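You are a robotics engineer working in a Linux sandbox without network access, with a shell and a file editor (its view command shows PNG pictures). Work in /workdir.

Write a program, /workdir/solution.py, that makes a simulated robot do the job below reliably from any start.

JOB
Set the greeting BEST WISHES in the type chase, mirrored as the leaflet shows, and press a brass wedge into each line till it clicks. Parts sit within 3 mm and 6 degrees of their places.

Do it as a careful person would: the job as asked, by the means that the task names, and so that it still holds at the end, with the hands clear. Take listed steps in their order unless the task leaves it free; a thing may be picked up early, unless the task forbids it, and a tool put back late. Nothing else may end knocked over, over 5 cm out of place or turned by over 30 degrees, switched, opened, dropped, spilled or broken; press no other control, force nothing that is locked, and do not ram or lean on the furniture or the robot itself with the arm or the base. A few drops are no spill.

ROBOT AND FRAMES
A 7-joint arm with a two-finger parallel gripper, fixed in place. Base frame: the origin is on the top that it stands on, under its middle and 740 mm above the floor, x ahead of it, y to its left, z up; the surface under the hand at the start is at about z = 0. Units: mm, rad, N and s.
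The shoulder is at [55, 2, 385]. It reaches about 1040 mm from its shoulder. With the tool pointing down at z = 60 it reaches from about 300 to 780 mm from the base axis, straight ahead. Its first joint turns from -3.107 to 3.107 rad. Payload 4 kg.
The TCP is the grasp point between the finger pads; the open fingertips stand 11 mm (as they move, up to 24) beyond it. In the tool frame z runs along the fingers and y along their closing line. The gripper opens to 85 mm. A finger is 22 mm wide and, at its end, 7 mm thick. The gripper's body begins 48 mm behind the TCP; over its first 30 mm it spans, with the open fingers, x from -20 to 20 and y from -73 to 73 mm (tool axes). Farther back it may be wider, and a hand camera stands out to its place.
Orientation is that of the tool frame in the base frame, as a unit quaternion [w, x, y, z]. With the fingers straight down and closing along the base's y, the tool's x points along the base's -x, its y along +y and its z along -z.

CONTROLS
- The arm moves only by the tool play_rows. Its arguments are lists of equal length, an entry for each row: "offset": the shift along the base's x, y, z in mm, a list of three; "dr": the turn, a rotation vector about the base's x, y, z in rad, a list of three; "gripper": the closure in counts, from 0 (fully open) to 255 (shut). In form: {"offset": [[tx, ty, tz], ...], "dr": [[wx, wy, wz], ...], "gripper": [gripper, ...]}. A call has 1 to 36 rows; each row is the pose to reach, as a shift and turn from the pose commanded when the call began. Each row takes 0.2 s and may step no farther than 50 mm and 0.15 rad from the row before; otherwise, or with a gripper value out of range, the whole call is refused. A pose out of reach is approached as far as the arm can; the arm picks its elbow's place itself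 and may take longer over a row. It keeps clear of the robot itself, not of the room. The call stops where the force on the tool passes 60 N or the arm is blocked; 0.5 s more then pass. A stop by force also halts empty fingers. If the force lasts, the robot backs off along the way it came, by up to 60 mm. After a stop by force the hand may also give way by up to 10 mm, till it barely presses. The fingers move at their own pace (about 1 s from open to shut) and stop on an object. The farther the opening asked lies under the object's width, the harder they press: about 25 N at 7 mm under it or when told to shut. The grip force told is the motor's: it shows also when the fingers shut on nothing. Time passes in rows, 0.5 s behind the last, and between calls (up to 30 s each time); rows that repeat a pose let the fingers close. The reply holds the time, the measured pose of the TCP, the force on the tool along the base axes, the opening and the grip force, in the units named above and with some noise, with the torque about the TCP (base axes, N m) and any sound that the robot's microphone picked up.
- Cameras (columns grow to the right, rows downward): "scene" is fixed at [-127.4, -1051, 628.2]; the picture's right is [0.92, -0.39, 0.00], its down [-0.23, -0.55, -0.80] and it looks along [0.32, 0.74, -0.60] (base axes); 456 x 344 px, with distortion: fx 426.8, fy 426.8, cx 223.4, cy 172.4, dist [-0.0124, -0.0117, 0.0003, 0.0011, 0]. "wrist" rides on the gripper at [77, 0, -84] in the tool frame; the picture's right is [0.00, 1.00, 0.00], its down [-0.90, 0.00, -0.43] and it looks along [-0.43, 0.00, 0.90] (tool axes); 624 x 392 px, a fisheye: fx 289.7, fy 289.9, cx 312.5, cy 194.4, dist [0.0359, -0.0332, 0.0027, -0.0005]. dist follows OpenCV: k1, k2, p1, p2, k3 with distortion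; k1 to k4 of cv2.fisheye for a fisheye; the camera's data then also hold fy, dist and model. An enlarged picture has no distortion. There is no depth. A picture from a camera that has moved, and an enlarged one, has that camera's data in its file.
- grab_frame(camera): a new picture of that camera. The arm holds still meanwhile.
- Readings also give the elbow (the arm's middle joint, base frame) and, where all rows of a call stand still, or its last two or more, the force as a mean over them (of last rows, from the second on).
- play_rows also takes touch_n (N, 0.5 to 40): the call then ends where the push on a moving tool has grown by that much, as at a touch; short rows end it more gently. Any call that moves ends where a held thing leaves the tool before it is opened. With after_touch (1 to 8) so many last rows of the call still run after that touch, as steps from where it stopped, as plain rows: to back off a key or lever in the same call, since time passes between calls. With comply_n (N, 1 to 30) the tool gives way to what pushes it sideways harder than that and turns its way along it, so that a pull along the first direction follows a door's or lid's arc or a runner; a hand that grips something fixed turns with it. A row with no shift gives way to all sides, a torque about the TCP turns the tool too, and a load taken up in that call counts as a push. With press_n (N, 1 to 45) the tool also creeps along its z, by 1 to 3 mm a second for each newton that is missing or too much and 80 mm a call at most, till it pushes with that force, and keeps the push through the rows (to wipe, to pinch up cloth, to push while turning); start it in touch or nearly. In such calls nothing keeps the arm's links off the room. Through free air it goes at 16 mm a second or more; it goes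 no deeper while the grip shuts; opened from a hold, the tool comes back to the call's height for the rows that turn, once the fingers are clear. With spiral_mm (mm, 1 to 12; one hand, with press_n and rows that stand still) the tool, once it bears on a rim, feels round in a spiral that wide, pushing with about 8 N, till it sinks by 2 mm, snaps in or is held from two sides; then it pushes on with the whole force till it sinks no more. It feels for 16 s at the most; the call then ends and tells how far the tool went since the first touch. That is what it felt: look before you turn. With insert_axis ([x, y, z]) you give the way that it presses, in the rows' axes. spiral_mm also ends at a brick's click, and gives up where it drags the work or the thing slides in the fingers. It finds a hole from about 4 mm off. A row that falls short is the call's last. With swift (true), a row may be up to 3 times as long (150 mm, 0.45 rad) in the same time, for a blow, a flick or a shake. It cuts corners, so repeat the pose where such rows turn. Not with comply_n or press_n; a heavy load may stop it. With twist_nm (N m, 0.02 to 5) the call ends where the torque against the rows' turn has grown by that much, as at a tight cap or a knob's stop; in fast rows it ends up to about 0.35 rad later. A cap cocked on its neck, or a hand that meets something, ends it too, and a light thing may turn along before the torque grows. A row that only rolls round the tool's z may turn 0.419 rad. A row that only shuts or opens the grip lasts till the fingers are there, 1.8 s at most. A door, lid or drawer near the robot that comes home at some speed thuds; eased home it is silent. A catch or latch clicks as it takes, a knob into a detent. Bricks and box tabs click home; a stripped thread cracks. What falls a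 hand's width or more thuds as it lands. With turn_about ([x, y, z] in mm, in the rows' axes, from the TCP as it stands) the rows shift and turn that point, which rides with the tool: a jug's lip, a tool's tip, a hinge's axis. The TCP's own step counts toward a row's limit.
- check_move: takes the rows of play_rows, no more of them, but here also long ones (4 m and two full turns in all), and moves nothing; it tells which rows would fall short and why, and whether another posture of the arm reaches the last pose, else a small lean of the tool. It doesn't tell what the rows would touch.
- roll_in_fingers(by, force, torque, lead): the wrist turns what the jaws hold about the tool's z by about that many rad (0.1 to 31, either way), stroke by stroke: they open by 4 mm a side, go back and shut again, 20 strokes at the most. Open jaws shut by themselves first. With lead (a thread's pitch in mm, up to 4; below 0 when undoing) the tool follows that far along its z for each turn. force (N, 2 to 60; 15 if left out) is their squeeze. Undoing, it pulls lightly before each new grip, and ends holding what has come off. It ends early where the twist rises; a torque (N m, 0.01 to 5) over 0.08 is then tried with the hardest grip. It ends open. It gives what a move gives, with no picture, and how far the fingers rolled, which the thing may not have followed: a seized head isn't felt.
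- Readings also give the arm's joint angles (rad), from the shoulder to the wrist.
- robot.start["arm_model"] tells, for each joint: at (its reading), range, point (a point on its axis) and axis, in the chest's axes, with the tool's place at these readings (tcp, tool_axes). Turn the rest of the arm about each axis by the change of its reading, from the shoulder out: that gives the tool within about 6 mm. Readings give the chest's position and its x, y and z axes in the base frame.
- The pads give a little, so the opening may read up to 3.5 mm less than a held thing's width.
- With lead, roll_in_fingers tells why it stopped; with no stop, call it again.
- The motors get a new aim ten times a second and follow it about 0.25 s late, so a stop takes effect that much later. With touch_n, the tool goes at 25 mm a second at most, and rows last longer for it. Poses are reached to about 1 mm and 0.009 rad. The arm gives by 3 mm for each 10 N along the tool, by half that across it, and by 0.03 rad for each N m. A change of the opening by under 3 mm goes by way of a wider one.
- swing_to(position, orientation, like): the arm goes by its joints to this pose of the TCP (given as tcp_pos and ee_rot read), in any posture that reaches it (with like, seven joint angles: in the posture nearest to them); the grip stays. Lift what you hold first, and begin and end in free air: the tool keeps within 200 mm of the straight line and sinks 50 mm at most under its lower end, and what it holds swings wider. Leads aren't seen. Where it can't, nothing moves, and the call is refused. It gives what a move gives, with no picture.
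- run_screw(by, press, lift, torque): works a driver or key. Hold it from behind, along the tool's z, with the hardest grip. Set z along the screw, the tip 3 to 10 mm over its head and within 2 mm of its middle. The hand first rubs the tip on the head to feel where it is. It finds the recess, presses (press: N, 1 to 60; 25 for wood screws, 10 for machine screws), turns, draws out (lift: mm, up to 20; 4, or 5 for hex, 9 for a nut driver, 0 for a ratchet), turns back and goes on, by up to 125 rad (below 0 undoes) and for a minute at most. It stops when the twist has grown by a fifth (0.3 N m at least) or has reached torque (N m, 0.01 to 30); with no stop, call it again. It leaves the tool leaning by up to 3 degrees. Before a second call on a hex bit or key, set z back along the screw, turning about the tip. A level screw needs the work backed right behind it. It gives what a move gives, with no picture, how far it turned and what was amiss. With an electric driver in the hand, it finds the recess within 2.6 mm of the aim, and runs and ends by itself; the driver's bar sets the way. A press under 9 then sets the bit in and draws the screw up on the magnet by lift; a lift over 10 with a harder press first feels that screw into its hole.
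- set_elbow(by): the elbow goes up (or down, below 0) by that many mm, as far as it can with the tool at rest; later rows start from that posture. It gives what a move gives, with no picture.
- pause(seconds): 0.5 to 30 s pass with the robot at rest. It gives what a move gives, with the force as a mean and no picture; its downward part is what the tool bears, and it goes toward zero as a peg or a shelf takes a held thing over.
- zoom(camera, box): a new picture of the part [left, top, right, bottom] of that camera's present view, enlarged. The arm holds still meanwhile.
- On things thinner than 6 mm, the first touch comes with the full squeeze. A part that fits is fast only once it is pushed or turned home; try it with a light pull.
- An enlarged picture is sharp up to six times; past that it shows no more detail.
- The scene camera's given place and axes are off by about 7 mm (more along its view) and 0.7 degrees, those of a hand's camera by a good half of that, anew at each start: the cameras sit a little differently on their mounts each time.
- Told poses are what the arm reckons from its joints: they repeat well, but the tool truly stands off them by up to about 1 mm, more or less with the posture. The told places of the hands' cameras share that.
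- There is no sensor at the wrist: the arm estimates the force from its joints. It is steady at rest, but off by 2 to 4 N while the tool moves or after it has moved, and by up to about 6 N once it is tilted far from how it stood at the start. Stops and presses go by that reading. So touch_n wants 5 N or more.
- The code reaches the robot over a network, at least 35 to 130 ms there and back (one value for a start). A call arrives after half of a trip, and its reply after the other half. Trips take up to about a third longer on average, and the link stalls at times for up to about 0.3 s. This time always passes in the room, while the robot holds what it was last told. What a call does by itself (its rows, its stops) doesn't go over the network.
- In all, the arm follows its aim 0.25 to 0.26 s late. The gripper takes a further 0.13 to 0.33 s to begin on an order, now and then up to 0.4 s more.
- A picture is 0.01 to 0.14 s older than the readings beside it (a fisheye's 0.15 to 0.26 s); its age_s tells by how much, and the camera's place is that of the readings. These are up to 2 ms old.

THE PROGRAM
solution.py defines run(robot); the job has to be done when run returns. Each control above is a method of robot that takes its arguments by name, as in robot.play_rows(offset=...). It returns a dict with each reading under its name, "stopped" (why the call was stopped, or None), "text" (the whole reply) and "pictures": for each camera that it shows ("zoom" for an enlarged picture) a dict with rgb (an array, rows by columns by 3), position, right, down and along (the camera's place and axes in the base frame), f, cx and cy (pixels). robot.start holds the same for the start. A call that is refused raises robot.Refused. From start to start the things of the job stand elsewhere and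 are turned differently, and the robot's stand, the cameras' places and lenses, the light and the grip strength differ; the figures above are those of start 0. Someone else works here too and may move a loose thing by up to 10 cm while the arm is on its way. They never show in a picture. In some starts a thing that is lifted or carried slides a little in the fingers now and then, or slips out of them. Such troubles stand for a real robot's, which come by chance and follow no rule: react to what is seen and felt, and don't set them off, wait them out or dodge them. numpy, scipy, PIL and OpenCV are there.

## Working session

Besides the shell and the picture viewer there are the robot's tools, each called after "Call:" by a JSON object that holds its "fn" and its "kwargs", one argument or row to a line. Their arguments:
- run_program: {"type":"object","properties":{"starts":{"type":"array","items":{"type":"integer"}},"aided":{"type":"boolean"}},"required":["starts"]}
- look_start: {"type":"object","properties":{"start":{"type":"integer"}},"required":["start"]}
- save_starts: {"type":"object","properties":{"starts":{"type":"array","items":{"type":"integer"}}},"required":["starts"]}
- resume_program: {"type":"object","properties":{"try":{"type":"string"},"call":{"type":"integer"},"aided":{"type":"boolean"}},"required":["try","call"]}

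Start 0 reads:
time: 0.0
tcp_pos: [-117.6, -443.8, 307.2]
ee_rot: [0.0, 0.0, 1.0, 0.001]
ft_force: [0.0, 0.0, 0.0]
wrist_torque: [0.0, 0.0, 0.0]
grip_width: 85.2
grasp_force: 0.1
joint angles: [-1.915, 0.487, 0.061, 1.546, -0.031, 1.112, -1.159]
elbow: [-11.0, -184.0, 757.0]
chest position: [0.0, 0.3, 384.7]
chest axes: [[1.0, 0.0004, 0.0], [-0.0004, 1.0, 0.0], [0.0, 0.0, 1.0]]
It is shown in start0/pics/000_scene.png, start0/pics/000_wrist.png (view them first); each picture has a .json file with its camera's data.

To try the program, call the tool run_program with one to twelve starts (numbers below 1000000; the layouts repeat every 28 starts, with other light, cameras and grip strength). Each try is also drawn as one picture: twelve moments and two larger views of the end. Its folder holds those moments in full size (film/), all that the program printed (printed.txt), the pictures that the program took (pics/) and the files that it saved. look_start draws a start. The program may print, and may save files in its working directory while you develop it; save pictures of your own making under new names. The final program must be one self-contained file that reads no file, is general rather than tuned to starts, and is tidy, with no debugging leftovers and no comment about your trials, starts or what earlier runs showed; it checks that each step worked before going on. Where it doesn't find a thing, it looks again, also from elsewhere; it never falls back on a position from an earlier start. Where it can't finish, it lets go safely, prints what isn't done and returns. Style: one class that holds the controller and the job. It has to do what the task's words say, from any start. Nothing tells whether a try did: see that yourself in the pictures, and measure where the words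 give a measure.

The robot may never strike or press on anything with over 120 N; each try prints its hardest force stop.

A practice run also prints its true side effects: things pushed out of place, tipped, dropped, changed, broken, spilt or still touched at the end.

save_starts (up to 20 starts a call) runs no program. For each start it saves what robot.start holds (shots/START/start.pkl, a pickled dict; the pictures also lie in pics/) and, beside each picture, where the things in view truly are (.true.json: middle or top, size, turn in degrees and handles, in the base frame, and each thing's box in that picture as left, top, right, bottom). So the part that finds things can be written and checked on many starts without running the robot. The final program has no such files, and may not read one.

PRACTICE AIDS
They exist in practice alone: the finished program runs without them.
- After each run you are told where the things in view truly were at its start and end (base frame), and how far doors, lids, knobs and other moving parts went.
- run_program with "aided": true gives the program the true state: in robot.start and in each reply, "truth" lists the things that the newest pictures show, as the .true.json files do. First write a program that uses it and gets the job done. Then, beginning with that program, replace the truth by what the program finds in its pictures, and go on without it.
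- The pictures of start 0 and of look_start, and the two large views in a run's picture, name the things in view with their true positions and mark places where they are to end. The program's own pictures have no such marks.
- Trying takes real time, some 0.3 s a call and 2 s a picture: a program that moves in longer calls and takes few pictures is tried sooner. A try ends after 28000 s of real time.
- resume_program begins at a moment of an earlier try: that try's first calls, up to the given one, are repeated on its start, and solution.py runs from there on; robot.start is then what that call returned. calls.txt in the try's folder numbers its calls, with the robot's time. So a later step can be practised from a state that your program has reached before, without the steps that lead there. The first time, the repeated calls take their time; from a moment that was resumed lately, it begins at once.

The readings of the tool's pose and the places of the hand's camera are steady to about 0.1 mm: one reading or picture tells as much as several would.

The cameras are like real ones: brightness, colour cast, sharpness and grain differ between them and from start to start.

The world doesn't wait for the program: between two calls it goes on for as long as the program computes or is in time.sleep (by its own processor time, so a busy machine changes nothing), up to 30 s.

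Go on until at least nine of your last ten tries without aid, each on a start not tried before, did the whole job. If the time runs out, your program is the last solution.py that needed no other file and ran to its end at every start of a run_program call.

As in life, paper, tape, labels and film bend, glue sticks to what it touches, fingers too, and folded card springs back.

```bash
cd /workdir; ls -laR . | head -50; cat start0/pics/*.json; nproc; free -g
```

```text
.:
total 16
drwxr-xr-x  4 agent agent 4096 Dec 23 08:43 .
drwxr-xr-x 22 root  root  4096 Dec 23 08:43 ..
drwxr-xr-x  2 agent agent 4096 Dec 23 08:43 pics
drwxr-xr-x  3 agent agent 4096 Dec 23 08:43 start0

./pics:
total 8
drwxr-xr-x 2 agent agent 4096 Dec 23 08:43 .
drwxr-xr-x 4 agent agent 4096 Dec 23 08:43 ..

./start0:
total 12
drwxr-xr-x 3 agent agent 4096 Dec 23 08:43 .
drwxr-xr-x 4 agent agent 4096 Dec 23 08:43 ..
drwxr-xr-x 2 agent agent 4096 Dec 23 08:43 pics

./start0/pics:
total 564
drwxr-xr-x 2 agent agent   4096 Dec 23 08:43 .
drwxr-xr-x 3 agent agent   4096 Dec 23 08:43 ..
-rw-r--r-- 1 agent agent    277 Jan  1  1970 000_scene.json
-rw-r--r-- 1 agent agent 258071 Jan  1  1970 000_scene.png
-rw-r--r-- 1 agent agent    271 Jan  1  1970 000_wrist.json
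-rw-r--r-- 1 agent agent 296713 Jan  1  1970 000_wrist.png
{"position": [-127.4, -1051.0, 628.2], "right": [0.9194, -0.3934, 0.0], "down": [-0.2348, -0.5487, -0.8024], "along": [0.3157, 0.7377, -0.5968], "f": 426.8, "cx": 223.4, "cy": 172.4, "fy": 426.8, "dist": [-0.0124, -0.0117, 0.0003, 0.0011, 0], "model": "radial", "age_s": 0.103}{"position": [-194.4, -443.9, 391.8], "right": [-0.0006, 1.0, 0.0029], "down": [0.9024, -0.0008, 0.4309], "along": [0.4309, 0.0029, -0.9024], "f": 289.7, "cx": 312.5, "cy": 194.4, "fy": 289.9, "dist": [0.0359, -0.0332, 0.0027, -0.0005], "model": "fisheye", "age_s": 0.17}2
               total        used        free      shared  buff/cache   available
Mem:               3           0           3           0           0           3
Swap:              0           0           0
```

View /workdir/start0/pics/000_scene.png

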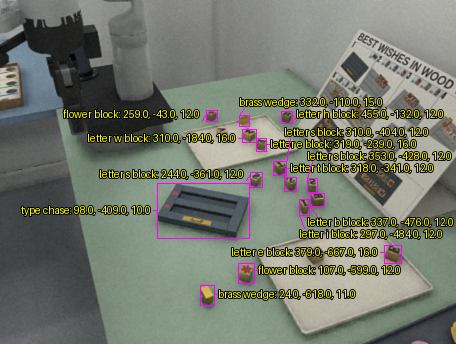

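View /workdir/start0/pics/000_wrist.png

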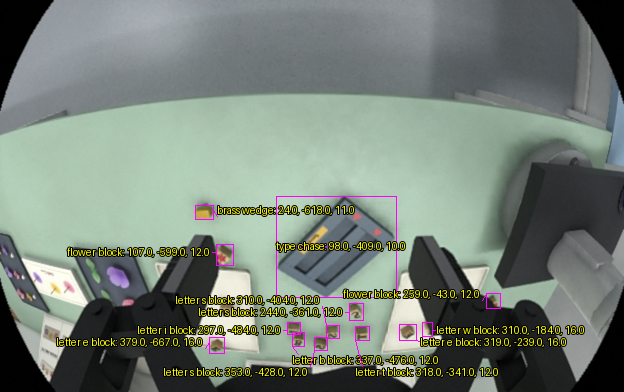

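Call:
{"fn": "save_starts", "kwargs": {
  "starts": [0,1,2,3,4,5,6,7,8,9,10,11,12,13]
}}

```text
shots/0: start.pkl, pics/000_scene.true.json, pics/000_wrist.true.json
shots/1: start.pkl, pics/000_scene.true.json, pics/000_wrist.true.json
shots/2: start.pkl, pics/000_scene.true.json, pics/000_wrist.true.json
shots/3: start.pkl, pics/000_scene.true.json, pics/000_wrist.true.json
shots/4: start.pkl, pics/000_scene.true.json, pics/000_wrist.true.json
shots/5: start.pkl, pics/000_scene.true.json, pics/000_wrist.true.json
shots/6: start.pkl, pics/000_scene.true.json, pics/000_wrist.true.json
shots/7: start.pkl, pics/000_scene.true.json, pics/000_wrist.true.json
shots/8: start.pkl, pics/000_scene.true.json, pics/000_wrist.true.json
shots/9: start.pkl, pics/000_scene.true.json, pics/000_wrist.true.json
shots/10: start.pkl, pics/000_scene.true.json, pics/000_wrist.true.json
shots/11: start.pkl, pics/000_scene.true.json, pics/000_wrist.true.json
shots/12: start.pkl, pics/000_scene.true.json, pics/000_wrist.true.json
shots/13: start.pkl, pics/000_scene.true.json, pics/000_wrist.true.json
```

Call:
{"fn": "look_start", "kwargs": {
  "start": 1
}}

```text
time: 0.0
tcp_pos: [549.8, -162.8, 280.8]
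ee_rot: [0.0, 0.0, 1.0, 0.001]
ft_force: [0.0, 0.0, 0.0]
wrist_torque: [0.0, 0.0, 0.0]
grip_width: 85.1
grasp_force: 0.0
joint angles: [0.099, 0.672, 0.733, 1.466, -0.469, 1.185, -2.438]
elbow: [325.1, 19.1, 712.0]
chest position: [0.1, -0.2, 384.8]
chest axes: [[1.0, -0.0002, 0.0], [0.0002, 1.0, 0.0], [0.0, 0.0, 1.0]]
pictures: runs/002_start1/pics/000_scene.png, runs/002_start1/pics/000_wrist.png
```

```bash
cd /workdir; ls -R shots/0 runs; cat shots/0/pics/000_scene.true.json; echo; python3 -c "
import pickle
d=pickle.load(open('shots/0/start.pkl','rb'))
for k,v in d.items():
    if k!='pictures': print(k,':',v)
for k,v in d['pictures'].items():
    print(k,{a:(b.shape if a=='rgb' else b) for a,b in v.items()})
"; python3 -V; pip list 2>/dev/null
```

```text
runs:
002_start1

runs/002_start1:
pics

runs/002_start1/pics:
000_scene.json
000_scene.png
000_wrist.json
000_wrist.png

shots/0:
pics
start.pkl

shots/0/pics:
000_scene.json
000_scene.png
000_scene.true.json
000_wrist.json
000_wrist.png
000_wrist.true.json
{"time_s": 0.0, "things": [{"name": "type chase", "centre": [98.0, -409.0, 10.0], "size": [169.0, 110.0, 19.0], "yaw": -39.0, "tilt": 0, "foot_top_z": [0.0, 19.0], "box": [157, 183, 249, 238]}, {"name": "flower block", "centre": [259.0, -43.0, 12.0], "size": [20.0, 24.0, 23.0], "yaw": -56.0, "tilt": 0, "foot_top_z": [0.0, 23.0], "box": [206, 110, 217, 121]}, {"name": "letter b block", "centre": [337.0, -476.0, 12.0], "size": [19.0, 24.0, 23.0], "yaw": -105.0, "tilt": 0, "foot_top_z": [0.0, 23.0], "box": [310, 193, 324, 206]}, {"name": "letter e block", "centre": [319.0, -239.0, 16.0], "size": [18.0, 24.0, 23.0], "yaw": 49.0, "tilt": 0, "foot_top_z": [4.0, 27.0], "box": [256, 138, 266, 151]}, {"name": "letter s block", "centre": [244.0, -361.0, 12.0], "size":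 [16.0, 24.0, 23.0], "yaw": -59.0, "tilt": 0, "foot_top_z": [0.0, 23.0], "box": [250, 172, 262, 187]}, {"name": "letter t block", "centre": [318.0, -341.0, 12.0], "size": [20.0, 24.0, 23.0], "yaw": -175.0, "tilt": 0, "foot_top_z": [0.0, 23.0], "box": [273, 161, 286, 175]}, {"name": "flower block", "centre": [107.0, -599.0, 12.0], "size": [20.0, 24.0, 23.0], "yaw": -45.0, "tilt": 0, "foot_top_z": [0.0, 23.0], "box": [238, 263, 254, 283]}, {"name": "letter w block", "centre": [310.0, -184.0, 16.0], "size": [29.0, 24.0, 23.0], "yaw": -64.0, "tilt": 0, "foot_top_z": [4.0, 27.0], "box": [242, 129, 256, 142]}, {"name": "letter i block", "centre": [297.0, -484.0, 12.0], "size": [12.0, 24.0, 23.0], "yaw": 171.0, "tilt": 0, "foot_top_z": [0.0, 23.0], "box": [299, 199, 309, 215]}, {"name": "letter s block", "centre": [353.0, -428.0, 12.0], "size": [16.0, 24.0, 23.0], "yaw": 155.0, "tilt": 0, "foot_top_z": [0.0, 23.0], "box": [307, 178, 317, 192]}, {"name": "letter h block", "centre": [455.0, -132.0, 12.0], "size": [22.0, 24.0, 23.0], "yaw": -53.0, "tilt": 0, "foot_top_z": [0.0, 23.0], "box": [281, 111, 292, 123]}, {"name": "letter e block", "centre": [379.0, -667.0, 16.0], "size": [18.0, 24.0, 23.0], "yaw": -142.0, "tilt": 0, "foot_top_z": [4.0, 27.0], "box": [384, 245, 401, 263]}, {"name": "letter s block", "centre": [310.0, -404.0, 12.0], "size": [16.0, 24.0, 23.0], "yaw": -169.0, "tilt": 0, "foot_top_z": [0.0, 23.0], "box": [284, 177, 296, 191]}, {"name": "brass wedge", "centre": [332.0, -110.0, 15.0], "size": [14.0, 24.0, 21.0], "yaw": -76.0, "tilt": 0, "foot_top_z": [4.0, 25.0], "box": [239, 115, 249, 126]}, {"name": "brass wedge", "centre": [24.0, -618.0, 11.0], "size": [14.0, 24.0, 21.0], "yaw": 4.0, "tilt": 0, "foot_top_z": [0.0, 21.0], "box": [200, 285, 214, 305]}]}
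stopped : None
text : time: 0.0
tcp_pos: [-117.6, -443.8, 307.2]
ee_rot: [0.0, 0.0, 1.0, 0.001]
ft_force: [0.0, 0.0, 0.0]
wrist_torque: [0.0, 0.0, 0.0]
grip_width: 85.2
grasp_force: 0.1
joint angles: [-1.915, 0.487, 0.061, 1.546, -0.031, 1.112, -1.159]
elbow: [-11.0, -184.0, 757.0]
chest position: [0.0, 0.3, 384.7]
chest axes: [[1.0, 0.0004, 0.0], [-0.0004, 1.0, 0.0], [0.0, 0.0, 1.0]]
time : 0.0
tcp_pos : [-117.6, -443.8, 307.2]
ee_rot : [0.0, 0.0, 1.0, 0.001]
ft_force : [0.0, 0.0, 0.0]
wrist_torque : [0.0, 0.0, 0.0]
grip_width : 85.2
grasp_force : 0.1
joint angles : [-1.915, 0.487, 0.061, 1.546, -0.031, 1.112, -1.159]
elbow : [-11.0, -184.0, 757.0]
chest position : [0.0, 0.3, 384.7]
chest axes : [[1.0, 0.0004, 0.0], [-0.0004, 1.0, 0.0], [0.0, 0.0, 1.0]]
arm_model : {'at': [-1.9148, 0.4866, 0.06039, 1.54566, -0.03072, 1.11247, -1.15942], 'range': [[-3.05433, 3.05433], [-2.19911, 2.19911], [-3.05433, 3.05433], [0.03491, 2.53073], [-3.05433, 3.05433], [-2.04204, 2.04204], [-3.05433, 3.05433]], 'point': [[60.0, 0.0, -128.3], [54.9, 1.8, 0.0], [15.8, -88.6, 186.0], [-11.5, -183.7, 371.8], [-80.3, -357.3, 279.0], [-118.1, -444.4, 231.9], [-117.9, -444.1, 64.4]], 'axis': [[0.0, 0.0, 1.0], [0.9414, -0.3372, 0.0], [0.1577, 0.4402, -0.884], [0.9217, -0.3868, -0.0282], [0.3582, 0.8211, 0.4444], [0.9167, -0.3995, -0.0007], [-0.0002, -0.0022, 1.0]], 'slides': [False, False, False, False, False, False, False], 'tcp': [-117.9, -443.8, -77.6], 'tool_axes': [[-1.0, -0.0004, -0.0002], [-0.0004, 1.0, 0.0022], [0.0002, 0.0022, -1.0]]}
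scene {'position': array([ -127.4, -1051. ,   628.2]), 'right': array([ 0.9194, -0.3934,  0.    ]), 'down': array([-0.2348, -0.5487, -0.8024]), 'along': array([ 0.3157,  0.7377, -0.5968]), 'f': 426.8, 'cx': 223.4, 'cy': 172.4, 'fy': 426.8, 'dist': array([-0.0124, -0.0117,  0.0003,  0.0011,  0.    ]), 'model': 'radial', 'age_s': 0.103, 'rgb': (344, 456, 3)}
wrist {'position': array([-194.4, -443.9,  391.8]), 'right': array([-6.0e-04,  1.0e+00,  2.9e-03]), 'down': array([ 9.024e-01, -8.000e-04,  4.309e-01]), 'along': array([ 0.4309,  0.0029, -0.9024]), 'f': 289.7, 'cx': 312.5, 'cy': 194.4, 'fy': 289.9, 'dist': array([ 0.0359, -0.0332,  0.0027, -0.0005]), 'model': 'fisheye', 'age_s': 0.17, 'rgb': (392, 624, 3)}
Python 3.13.15
```

View /workdir/runs/002_start1/pics/000_scene.png

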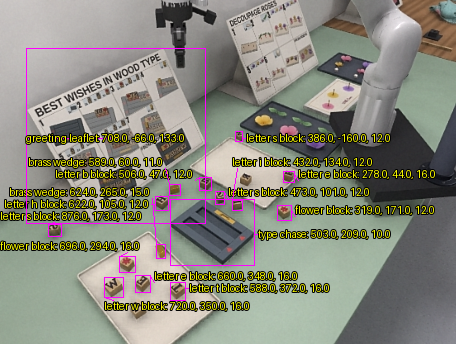

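View /workdir/runs/002_start1/pics/000_wrist.png

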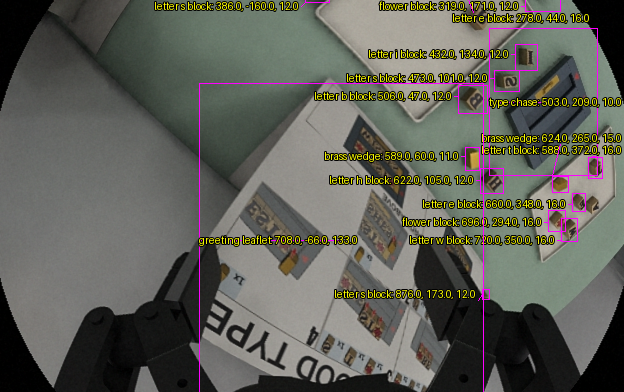

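Call:
{"fn": "save_starts", "kwargs": {
  "starts": [14,15,16,17,18,19,20,21,22,23,24,25,26,27]
}}

```text
shots/14: start.pkl, pics/000_scene.true.json, pics/000_wrist.true.json
shots/15: start.pkl, pics/000_scene.true.json, pics/000_wrist.true.json
shots/16: start.pkl, pics/000_scene.true.json, pics/000_wrist.true.json
shots/17: start.pkl, pics/000_scene.true.json, pics/000_wrist.true.json
shots/18: start.pkl, pics/000_scene.true.json, pics/000_wrist.true.json
shots/19: start.pkl, pics/000_scene.true.json, pics/000_wrist.true.json
shots/20: start.pkl, pics/000_scene.true.json, pics/000_wrist.true.json
shots/21: start.pkl, pics/000_scene.true.json, pics/000_wrist.true.json
shots/22: start.pkl, pics/000_scene.true.json, pics/000_wrist.true.json
shots/23: start.pkl, pics/000_scene.true.json, pics/000_wrist.true.json
shots/24: start.pkl, pics/000_scene.true.json, pics/000_wrist.true.json
shots/25: start.pkl, pics/000_scene.true.json, pics/000_wrist.true.json
shots/26: start.pkl, pics/000_scene.true.json, pics/000_wrist.true.json
shots/27: start.pkl, pics/000_scene.true.json, pics/000_wrist.true.json
```

```bash
cd /workdir; mkdir -p tmp; cat > tmp/m.py <<'E'
import pickle,numpy as np,cv2,json
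for g in range(0,28,9):
    ims=[]
    for s in range(g,g+9):
        try: d=pickle.load(open(f'shots/{s}/start.pkl','rb')); im=d['pictures']['scene']['rgb'].copy()
        except Exception: im=np.zeros((344,456,3),np.uint8)
        cv2.putText(im,str(s),(5,25),0,0.8,(255,0,0),2); ims.append(im)
    M=np.vstack([np.hstack(ims[i:i+3]) for i in (0,3,6)])
    cv2.imwrite(f'tmp/scene_{g}.png',M[...,::-1])
for s in range(28):
    d=pickle.load(open(f'shots/{s}/start.pkl','rb'))
    T={}
    for c in('scene','wrist'):
        for t in json.load(open(f'shots/{s}/pics/000_{c}.true.json'))['things']:
            T[(t['name'],tuple(t['centre']))]=t
    print(s,d['tcp_pos'],d['ee_rot'],d['pictures']['scene']['position'],d['pictures']['scene']['rgb'].shape,d['pictures']['wrist']['rgb'].shape,len(T))
    for t in T.values():
        if 'block' not in t['name'] and 'wedge' not in t['name']: print('    ',t['name'],t['centre'],t['size'],t['yaw'])
    r=[round(float(np.hypot(*t['centre'][:2]))) for t in T.values() if 'block' in t['name'] or 'wedge' in t['name']]
    print('    r',sorted(r), 'tilt',[t['tilt'] for t in T.values() if t['tilt']])
E
python3 tmp/m.py
```

```text
0 [-117.6, -443.8, 307.2] [0.0, 0.0, 1.0, 0.001] [ -127.4 -1051.    628.2] (344, 456, 3) (392, 624, 3) 15
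     type chase [98.0, -409.0, 10.0] [169.0, 110.0, 19.0] -39.0
    r [263, 350, 360, 399, 436, 466, 474, 509, 555, 568, 583, 608, 618, 767] tilt []
1 [549.8, -162.8, 280.8] [0.0, 0.0, 1.0, 0.001] [544.3 872.7 763.6] (344, 456, 3) (392, 624, 3) 16
     type chase [503.0, 209.0, 10.0] [169.0, 110.0, 19.0] -48.0
     greeting leaflet [708.0, -66.0, 133.0] [420.0, 193.0, 265.0] -136.0
    r [281, 362, 418, 452, 484, 508, 592, 631, 678, 696, 746, 756, 801, 893] tilt []
2 [402.2, -365.2, 265.1] [0.0, 0.0, 1.0, 0.0] [ -405.  -1215.9   980.5] (344, 456, 3) (392, 624, 3) 16
     type chase [173.0, -420.0, 10.0] [169.0, 110.0, 19.0] 28.0
     greeting leaflet [482.0, -308.0, 133.0] [420.0, 193.0, 265.0] -93.0
    r [285, 311, 313, 348, 353, 423, 499, 527, 569, 577, 578, 675, 780, 785] tilt []
3 [509.2, -257.9, 304.5] [0.0, 0.0, 1.0, 0.0] [  93.9 -961.3  830.7] (344, 456, 3) (392, 624, 3) 16
     type chase [305.0, -484.0, 10.0] [169.0, 110.0, 19.0] 177.0
     greeting leaflet [584.0, -482.0, 133.0] [420.0, 193.0, 265.0] -88.0
    r [327, 418, 430, 467, 473, 503, 522, 543, 587, 590, 626, 711, 764, 897] tilt []
4 [487.2, -240.9, 350.7] [0.001, 0.0, 1.0, 0.0] [ 574.2 -930.4  705.5] (344, 456, 3) (392, 624, 3) 16
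     type chase [393.0, -206.0, 10.0] [169.0, 110.0, 19.0] -52.0
    r [247, 312, 372, 435, 454, 518, 521, 530, 545, 555, 630, 659, 670, 806, 930] tilt []
5 [536.0, 90.9, 281.2] [0.001, 0.0, 1.0, 0.0] [ 592.8 -791.7  792.8] (344, 456, 3) (392, 624, 3) 16
     type chase [501.0, -139.0, 10.0] [169.0, 110.0, 19.0] 145.0
     greeting leaflet [744.0, 73.0, 133.0] [420.0, 193.0, 265.0] -45.0
    r [359, 400, 406, 495, 495, 540, 623, 661, 676, 712, 735, 740, 786, 824] tilt []
6 [482.6, -245.5, 334.2] [0.0, 0.0, 1.0, 0.0] [ 486.7 -903.2  858.4] (344, 456, 3) (392, 624, 3) 16
     type chase [449.0, -215.0, 10.0] [169.0, 110.0, 19.0] -53.0
    r [286, 337, 377, 378, 385, 449, 493, 532, 545, 575, 604, 655, 661, 765, 809] tilt []
7 [508.3, -190.8, 342.0] [0.0, 0.0, 1.0, 0.001] [-231.4 -938.7  782.3] (344, 456, 3) (392, 624, 3) 16
     type chase [100.0, -446.0, 10.0] [169.0, 110.0, 19.0] 18.0
     greeting leaflet [542.0, -460.0, 133.0] [420.0, 193.0, 265.0] -90.0
    r [321, 404, 421, 495, 547, 550, 588, 611, 642, 673, 673, 685, 770, 838] tilt []
8 [448.6, 306.5, 313.7] [0.0, 0.0, 1.0, 0.0] [559.  833.8 918.7] (344, 456, 3) (392, 624, 3) 16
     type chase [524.0, 170.0, 10.0] [169.0, 110.0, 19.0] 46.0
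    r [262, 310, 348, 387, 460, 480, 524, 528, 536, 566, 751, 761, 788, 823, 933] tilt []
9 [432.7, -328.2, 260.9] [0.0, 0.0, 1.0, 0.0] [ 748.2 -965.4  966.4] (344, 456, 3) (392, 624, 3) 16
     type chase [380.0, -100.0, 10.0] [169.0, 110.0, 19.0] -133.0
    r [248, 334, 349, 475, 479, 530, 536, 556, 574, 584, 601, 615, 712, 722, 836] tilt []
10 [109.2, 446.5, 317.3] [0.0, 0.001, 1.0, 0.0] [1119.7 -459.1  817.8] (344, 456, 3) (392, 624, 3) 16
     type chase [357.0, 306.0, 10.0] [169.0, 110.0, 19.0] 2.0
     cream type tray [130.0, 288.0, 6.0] [190.0, 260.0, 12.0] 8.0
    r [332, 395, 408, 434, 464, 485, 502, 511, 518, 550, 604, 637, 768, 781] tilt []
11 [469.5, -274.3, 350.9] [0.001, -0.001, 1.0, 0.0] [ -418.2 -1044.6  1170.7] (344, 456, 3) (392, 624, 3) 16
     type chase [227.0, -466.0, 10.0] [169.0, 110.0, 19.0] -82.0
     greeting leaflet [435.0, -454.0, 133.0] [420.0, 193.0, 265.0] -93.0
    r [267, 281, 286, 385, 392, 426, 447, 448, 478, 495, 675, 705, 760, 837] tilt []
12 [223.2, -397.7, 276.9] [0.0, -0.001, 1.0, 0.0] [-239.2 -946.2  745.5] (344, 456, 3) (392, 624, 3) 16
     type chase [204.0, -359.0, 10.0] [169.0, 110.0, 19.0] 92.0
    r [257, 315, 363, 404, 407, 410, 453, 507, 522, 565, 567, 592, 602, 757, 820] tilt []
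13 [482.5, 221.5, 335.7] [-0.001, -0.001, 1.0, 0.001] [417.3 980.4 661.2] (344, 456, 3) (392, 624, 3) 16
     type chase [475.0, 60.0, 10.0] [169.0, 110.0, 19.0] -134.0
    r [284, 296, 304, 347, 416, 421, 463, 539, 563, 696, 697, 758, 775, 836, 839] tilt []
14 [188.1, -509.5, 271.8] [0.0, -0.001, 1.0, 0.0] [ -329.6 -1134.1   360.5] (344, 456, 3) (392, 624, 3) 16
     type chase [245.0, -356.0, 10.0] [169.0, 110.0, 19.0] -104.0
    r [274, 283, 297, 346, 358, 409, 446, 500, 507, 592, 627, 634, 654, 694, 738] tilt []
15 [68.4, -494.8, 329.4] [0.0, 0.001, 1.0, 0.0] [ -119.6 -1047.4   684.3] (344, 456, 3) (392, 624, 3) 16
     type chase [302.0, -464.0, 10.0] [169.0, 110.0, 19.0] 97.0
    r [297, 355, 400, 428, 488, 533, 556, 584, 629, 630, 630, 687, 744, 833, 862] tilt []
16 [528.4, -130.7, 332.9] [-0.001, 0.0, 1.0, -0.001] [742.3 845.2 862.5] (344, 456, 3) (392, 624, 3) 16
     type chase [614.0, 243.0, 10.0] [169.0, 110.0, 19.0] -134.0
     large yellow petal layer [366.0, -160.0, 12.0] [56.0, 56.0, 17.0] -115.0
    r [351, 366, 409, 491, 509, 523, 532, 596, 654, 705, 761, 821, 844, 964] tilt []
17 [172.0, -518.2, 249.3] [0.0, -0.001, 1.0, 0.0] [  -12.5 -1116.9   765. ] (344, 456, 3) (392, 624, 3) 16
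     type chase [95.0, -436.0, 10.0] [169.0, 110.0, 19.0] -177.0
    r [333, 355, 418, 487, 493, 558, 562, 564, 572, 592, 592, 615, 668, 704, 858] tilt []
18 [536.8, -84.7, 310.2] [0.0, -0.001, 1.0, 0.0] [ 713.4 -891.5  658. ] (344, 456, 3) (392, 624, 3) 16
     type chase [559.0, -122.0, 10.0] [169.0, 110.0, 19.0] -46.0
     greeting leaflet [744.0, 93.0, 133.0] [420.0, 193.0, 265.0] -45.0
    r [358, 409, 434, 439, 458, 521, 594, 603, 613, 681, 716, 800, 811, 938] tilt []
19 [146.0, 471.4, 301.7] [0.0, 0.001, 1.0, 0.001] [1035.7 -138.6  637.9] (344, 456, 3) (392, 624, 3) 16
     type chase [449.0, 229.0, 10.0] [169.0, 110.0, 19.0] 126.0
    r [358, 371, 379, 408, 456, 537, 545, 574, 599, 629, 645, 653, 713, 739, 894] tilt []
20 [-86.9, -451.4, 319.5] [0.0, -0.001, 1.0, 0.0] [-261.6 -935.   702.6] (344, 456, 3) (392, 624, 3) 15
     type chase [358.0, -356.0, 10.0] [169.0, 110.0, 19.0] 95.0
    r [283, 347, 381, 402, 430, 490, 509, 518, 538, 564, 587, 639, 850, 867] tilt []
21 [353.1, -230.7, 265.0] [0.0, 0.0, 1.0, 0.0] [ -302.3 -1063.5   615.1] (344, 456, 3) (392, 624, 3) 16
     type chase [308.0, -460.0, 10.0] [169.0, 110.0, 19.0] -90.0
    r [361, 441, 457, 471, 503, 526, 538, 548, 549, 563, 621, 658, 690, 863, 893] tilt []
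22 [506.5, -196.7, 323.2] [0.0, 0.0, 1.0, 0.0] [-158.3 -926.3  814.1] (344, 456, 3) (392, 624, 3) 16
     type chase [234.0, -378.0, 10.0] [169.0, 110.0, 19.0] -91.0
     greeting leaflet [542.0, -360.0, 133.0] [420.0, 193.0, 265.0] -90.0
    r [291, 341, 358, 384, 421, 424, 429, 466, 514, 524, 541, 616, 646, 818] tilt []
23 [286.9, -365.9, 332.3] [0.0, 0.0, 1.0, 0.0] [ -361.8 -1076.    888. ] (344, 456, 3) (392, 624, 3) 16
     type chase [267.0, -269.0, 10.0] [169.0, 110.0, 19.0] -177.0
    r [292, 334, 356, 413, 423, 447, 501, 502, 517, 557, 610, 625, 668, 670, 703] tilt []
24 [247.1, -387.9, 343.4] [0.0, 0.0, 1.0, 0.0] [  587.7 -1190.8  1024.2] (344, 456, 3) (392, 624, 3) 16
     type chase [408.0, -268.0, 10.0] [169.0, 110.0, 19.0] 49.0
    r [141, 256, 262, 321, 384, 402, 433, 478, 479, 529, 582, 609, 645, 790, 810] tilt []
25 [-104.3, -447.6, 269.6] [0.002, 0.001, 1.0, -0.001] [  44.2 -966.7  921.2] (344, 456, 3) (392, 624, 3) 15
     type chase [307.0, -451.0, 10.0] [169.0, 110.0, 19.0] -82.0
    r [339, 356, 404, 449, 467, 578, 582, 597, 625, 730, 735, 751, 793, 886] tilt []
26 [219.3, 392.4, 254.7] [0.0, 0.001, 1.0, -0.001] [1039.  -302.8  619.3] (344, 456, 3) (392, 624, 3) 16
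     type chase [463.0, 284.0, 10.0] [169.0, 110.0, 19.0] -3.0
    r [358, 400, 406, 421, 468, 501, 535, 554, 559, 567, 646, 690, 729, 821, 846] tilt []
27 [367.3, -400.4, 336.7] [0.0, -0.001, 1.0, -0.001] [-184.2 -875.7  979. ] (344, 456, 3) (392, 624, 3) 16
     type chase [223.0, -483.0, 10.0] [169.0, 110.0, 19.0] 171.0
     greeting leaflet [533.0, -445.0, 133.0] [420.0, 193.0, 265.0] -90.0
    r [350, 375, 418, 504, 509, 531, 543, 576, 584, 744, 745, 747, 862, 913] tilt []
```

View /workdir/tmp/scene_0.png

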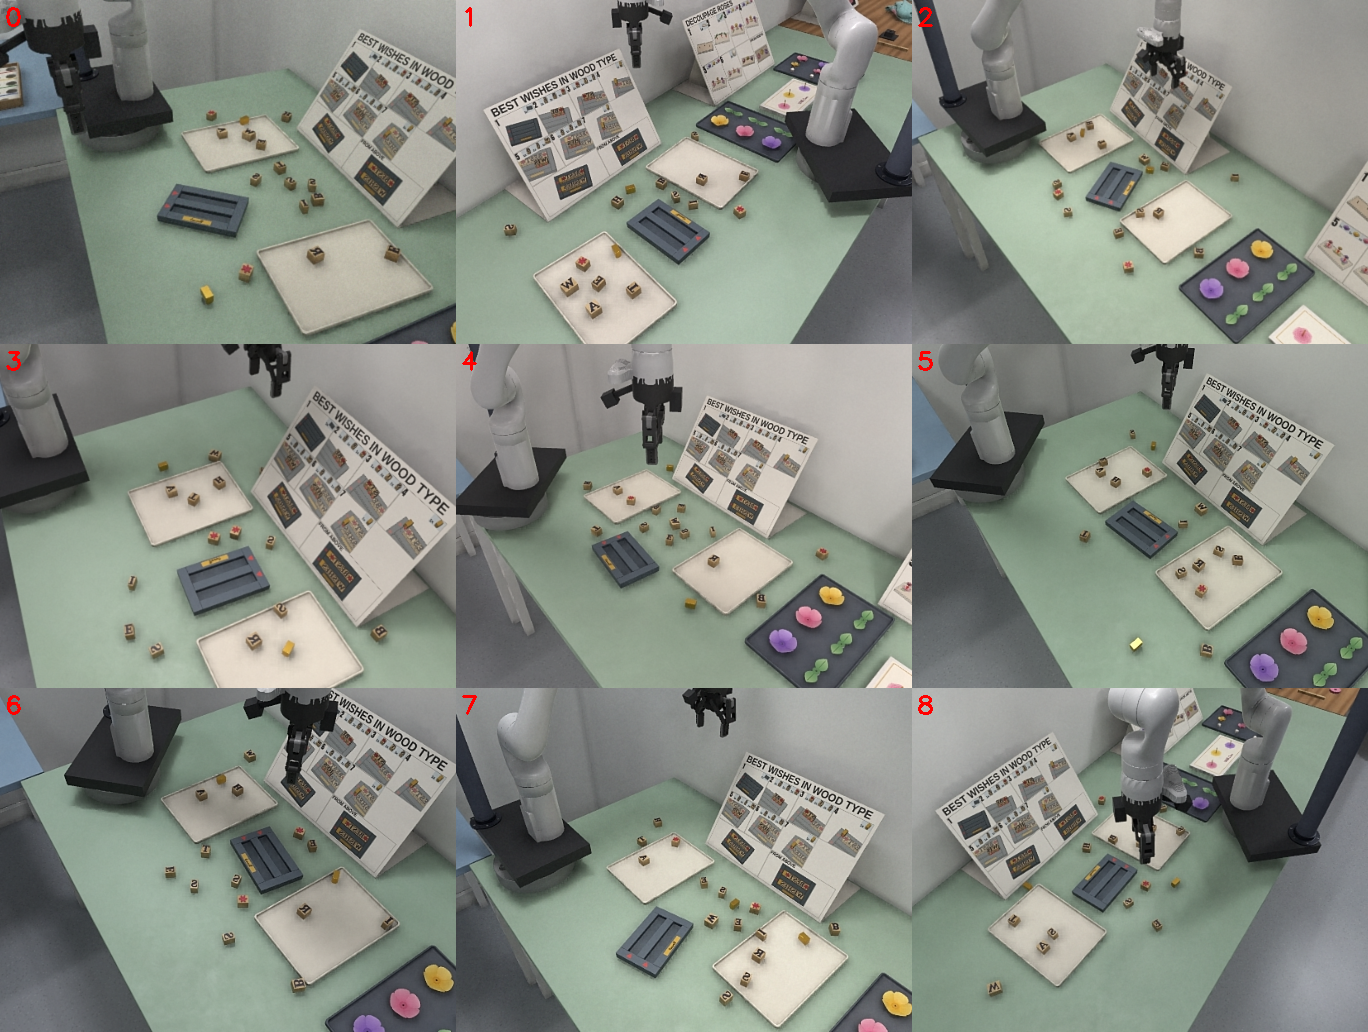

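View /workdir/tmp/scene_9.png

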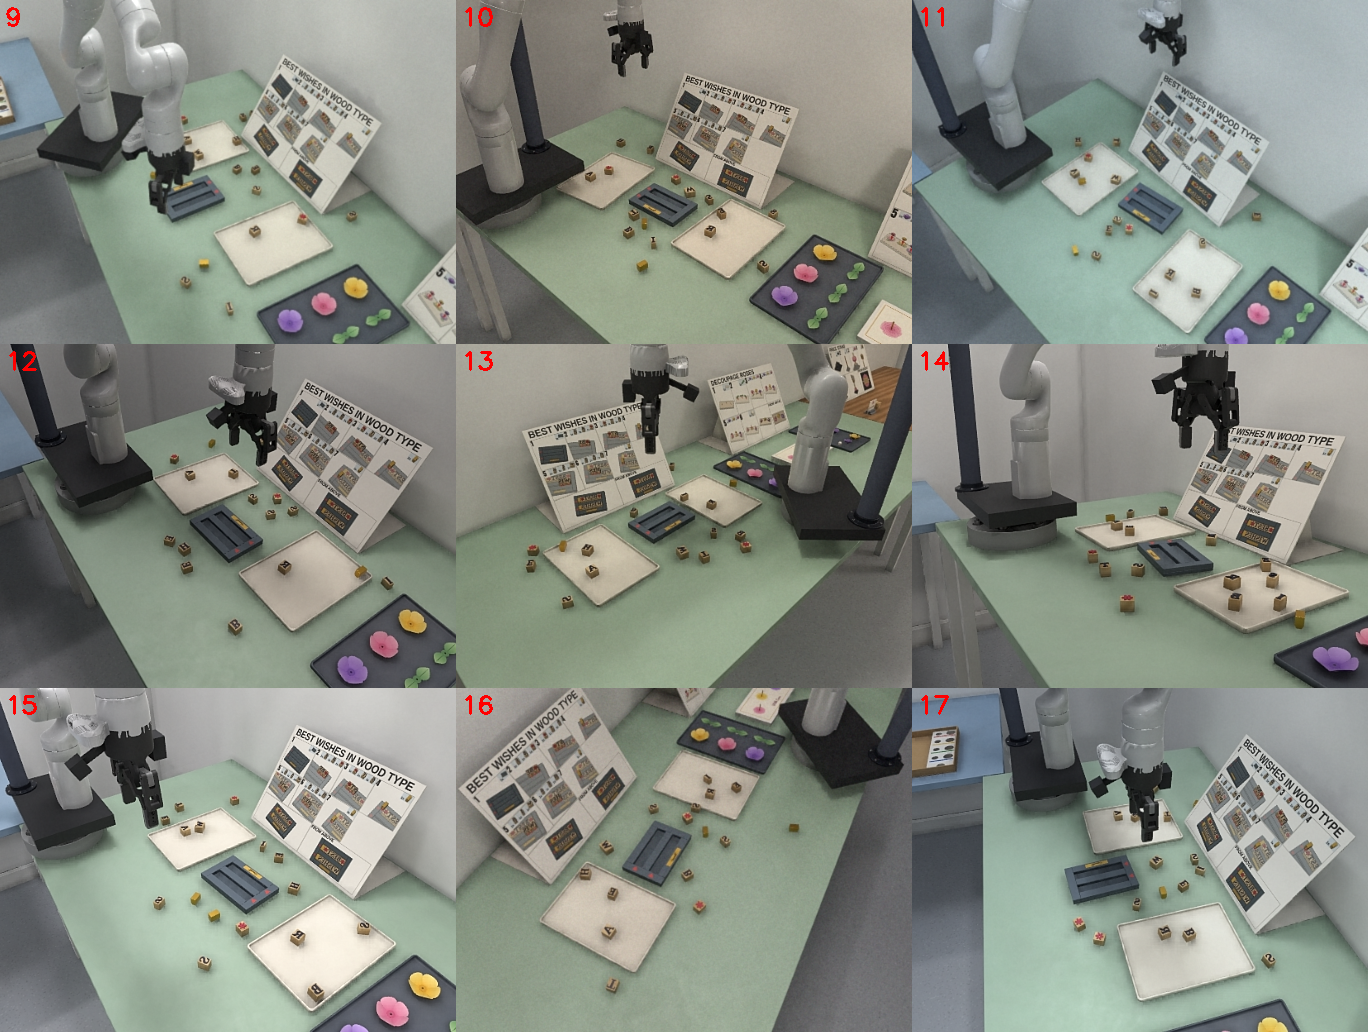

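View /workdir/tmp/scene_18.png

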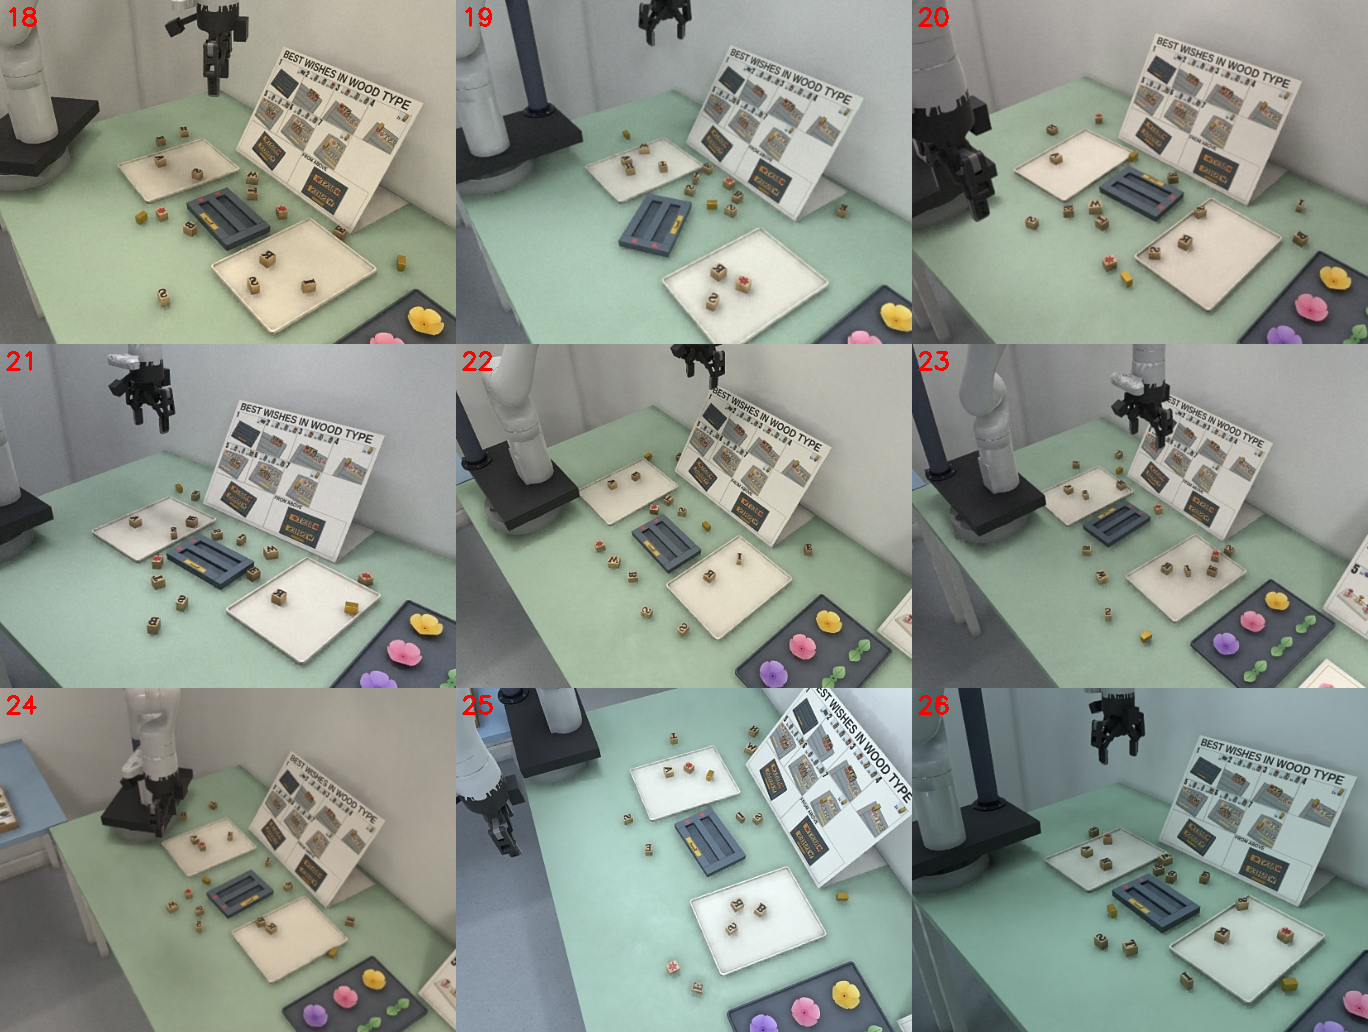

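```bash
cd /workdir; cat > solution.py <<'E'
import numpy as np, cv2
def run(robot):
    for i,b in enumerate([[20,50,210,225],[25,80,115,170],[100,55,190,145],[45,140,135,225],[115,110,205,200],[165,195,260,270]]):
        r=robot.zoom(camera='scene',box=b)
        p=r['pictures']['zoom']
        print(i,r['text'],{k:(v.shape if k=='rgb' else v) for k,v in p.items()})
    print([k for k in dir(robot) if not k.startswith('_')])
E
```

```text
(no output)
```

Call:
{"fn": "run_program", "kwargs": {
  "starts": [1]
}}

```text
start 1: the program ran to its end; ended at 1 s after 6 calls; force stops 0; side effects: none; picture: runs/004_start1/film.png
truly, at the start (base frame, mm): type chase middle [503.0, 209.0, 10.0], turned -48.0 degrees; flower block middle [696.0, 294.0, 16.0], turned 54.0 degrees; letter b block middle [506.0, 47.0, 12.0], turned 51.0 degrees; letter e block middle [660.0, 348.0, 16.0], turned 140.0 degrees; letter s block middle [473.0, 101.0, 12.0], turned -165.0 degrees; letter t block middle [588.0, 372.0, 16.0], turned -53.0 degrees; flower block middle [319.0, 171.0, 12.0], turned -153.0 degrees; letter w block middle [720.0, 350.0, 16.0], turned -142.0 degrees; letter i block middle [432.0, 134.0, 12.0], turned -84.0 degrees; letter s block middle [386.0, -160.0, 12.0], turned 15.0 degrees; letter h block middle [622.0, 105.0, 12.0], turned 49.0 degrees; letter e block middle [278.0, 44.0, 16.0], turned 57.0 degrees; letter s block middle [876.0, 173.0, 12.0], turned 89.0 degrees; brass wedge middle [624.0, 265.0, 15.0], turned -158.0 degrees; brass wedge middle [589.0, 60.0, 11.0], turned 106.0 degrees; greeting leaflet middle [708.0, -66.0, 133.0], turned -136.0 degrees
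truly, at the end (base frame, mm): type chase middle [503.0, 209.0, 10.0], turned -48.0 degrees; flower block middle [696.0, 294.0, 16.0], turned 54.0 degrees; letter b block middle [506.0, 47.0, 12.0], turned 51.0 degrees; letter e block middle [660.0, 348.0, 16.0], turned 140.0 degrees; letter s block middle [473.0, 101.0, 12.0], turned -165.0 degrees; letter t block middle [588.0, 372.0, 16.0], turned -53.0 degrees; flower block middle [319.0, 171.0, 12.0], turned -153.0 degrees; letter w block middle [720.0, 350.0, 16.0], turned -142.0 degrees; letter i block middle [432.0, 134.0, 12.0], turned -84.0 degrees; letter s block middle [386.0, -160.0, 12.0], turned 15.0 degrees; letter h block middle [622.0, 105.0, 12.0], turned 49.0 degrees; letter e block middle [278.0, 44.0, 16.0], turned 57.0 degrees; letter s block middle [876.0, 173.0, 12.0], turned 89.0 degrees; brass wedge middle [624.0, 265.0, 15.0], turned -158.0 degrees; brass wedge middle [589.0, 60.0, 11.0], turned 106.0 degrees; greeting leaflet middle [708.0, -66.0, 133.0], turned -136.0 degrees
0 1.97 times; it has an f, cx and cy of its own {'position': array([544.3, 872.7, 763.6]), 'right': array([-0.9925,  0.1221,  0.    ]), 'down': array([ 0.0794,  0.6455, -0.7596]), 'along': array([-0.0927, -0.7539, -0.6504]), 'f': 812.5, 'cx': 442.9, 'cy': 242.7, 'age_s': 0.123, 'rgb': (347, 456, 3)}
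1 3.83 times; it has an f, cx and cy of its own {'position': array([544.3, 872.7, 763.6]), 'right': array([-0.9925,  0.1221,  0.    ]), 'down': array([ 0.0794,  0.6455, -0.7596]), 'along': array([-0.0927, -0.7539, -0.6504]), 'f': 1580.3, 'cx': 818.2, 'cy': 356.0, 'age_s': 0.079, 'rgb': (347, 456, 3)}
2 3.84 times; it has an f, cx and cy of its own {'position': array([544.3, 872.7, 763.6]), 'right': array([-0.9925,  0.1221,  0.    ]), 'down': array([ 0.0794,  0.6455, -0.7596]), 'along': array([-0.0927, -0.7539, -0.6504]), 'f': 1583.2, 'cx': 529.6, 'cy': 452.0, 'age_s': 0.112, 'rgb': (347, 456, 3)}
3 4.06 times; it has an f, cx and cy of its own {'position': array([544.3, 872.7, 763.6]), 'right': array([-0.9925,  0.1221,  0.    ]), 'down': array([ 0.0794,  0.6455, -0.7596]), 'along': array([-0.0927, -0.7539, -0.6504]), 'f': 1676.9, 'cx': 771.9, 'cy': 132.2, 'age_s': 0.125, 'rgb': (347, 456, 3)}
4 3.84 times; it has an f, cx and cy of its own {'position': array([544.3, 872.7, 763.6]), 'right': array([-0.9925,  0.1221,  0.    ]), 'down': array([ 0.0794,  0.6455, -0.7596]), 'along': array([-0.0927, -0.7539, -0.6504]), 'f': 1586.0, 'cx': 472.0, 'cy': 240.3, 'age_s': 0.082, 'rgb': (347, 456, 3)}
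5 4.62 times; it has an f, cx and cy of its own {'position': array([544.3, 872.7, 763.6]), 'right': array([-0.9925,  0.1221,  0.    ]), 'down': array([ 0.0794,  0.6455, -0.7596]), 'along': array([-0.0927, -0.7539, -0.6504]), 'f': 1904.3, 'cx': 278.4, 'cy': -104.5, 'age_s': 0.095, 'rgb': (347, 456, 3)}
['Refused', 'start']
```

```bash
cd /workdir; ls runs/004_start1 runs/004_start1/pics; cat runs/004_start1/calls.txt; cat > tmp/mont.py <<'E'
import sys,cv2,numpy as np
# usage: mont.py out cols scale files...
out,cols,sc=sys.argv[1],int(sys.argv[2]),float(sys.argv[3])
ims=[cv2.imread(f) for f in sys.argv[4:]]
ims=[cv2.resize(i,None,fx=sc,fy=sc,interpolation=cv2.INTER_CUBIC if sc>1 else cv2.INTER_AREA) for i in ims]
H=max(i.shape[0] for i in ims);W=max(i.shape[1] for i in ims)
rows=(len(ims)+cols-1)//cols
M=np.zeros((rows*H,cols*W,3),np.uint8)
for k,i in enumerate(ims):
    M[k//cols*H:k//cols*H+i.shape[0],k%cols*W:k%cols*W+i.shape[1]]=i
cv2.imwrite(out,M)
E
python3 tmp/mont.py tmp/a.png 3 1.2 runs/004_start1/pics/*zoom*.png
```

```text
runs/004_start1:
calls.txt
film
film.png
pics
printed.txt
solution.py

runs/004_start1/pics:
000_scene.json
000_scene.png
000_wrist.json
000_wrist.png
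001_zoom.json
001_zoom.png
002_zoom.json
002_zoom.png
003_zoom.json
003_zoom.png
004_zoom.json
004_zoom.png
005_zoom.json
005_zoom.png
006_zoom.json
006_zoom.png
1 0.1 s zoom
2 0.1 s zoom
3 0.2 s zoom
4 0.3 s zoom
5 0.4 s zoom
6 0.5 s zoom
```

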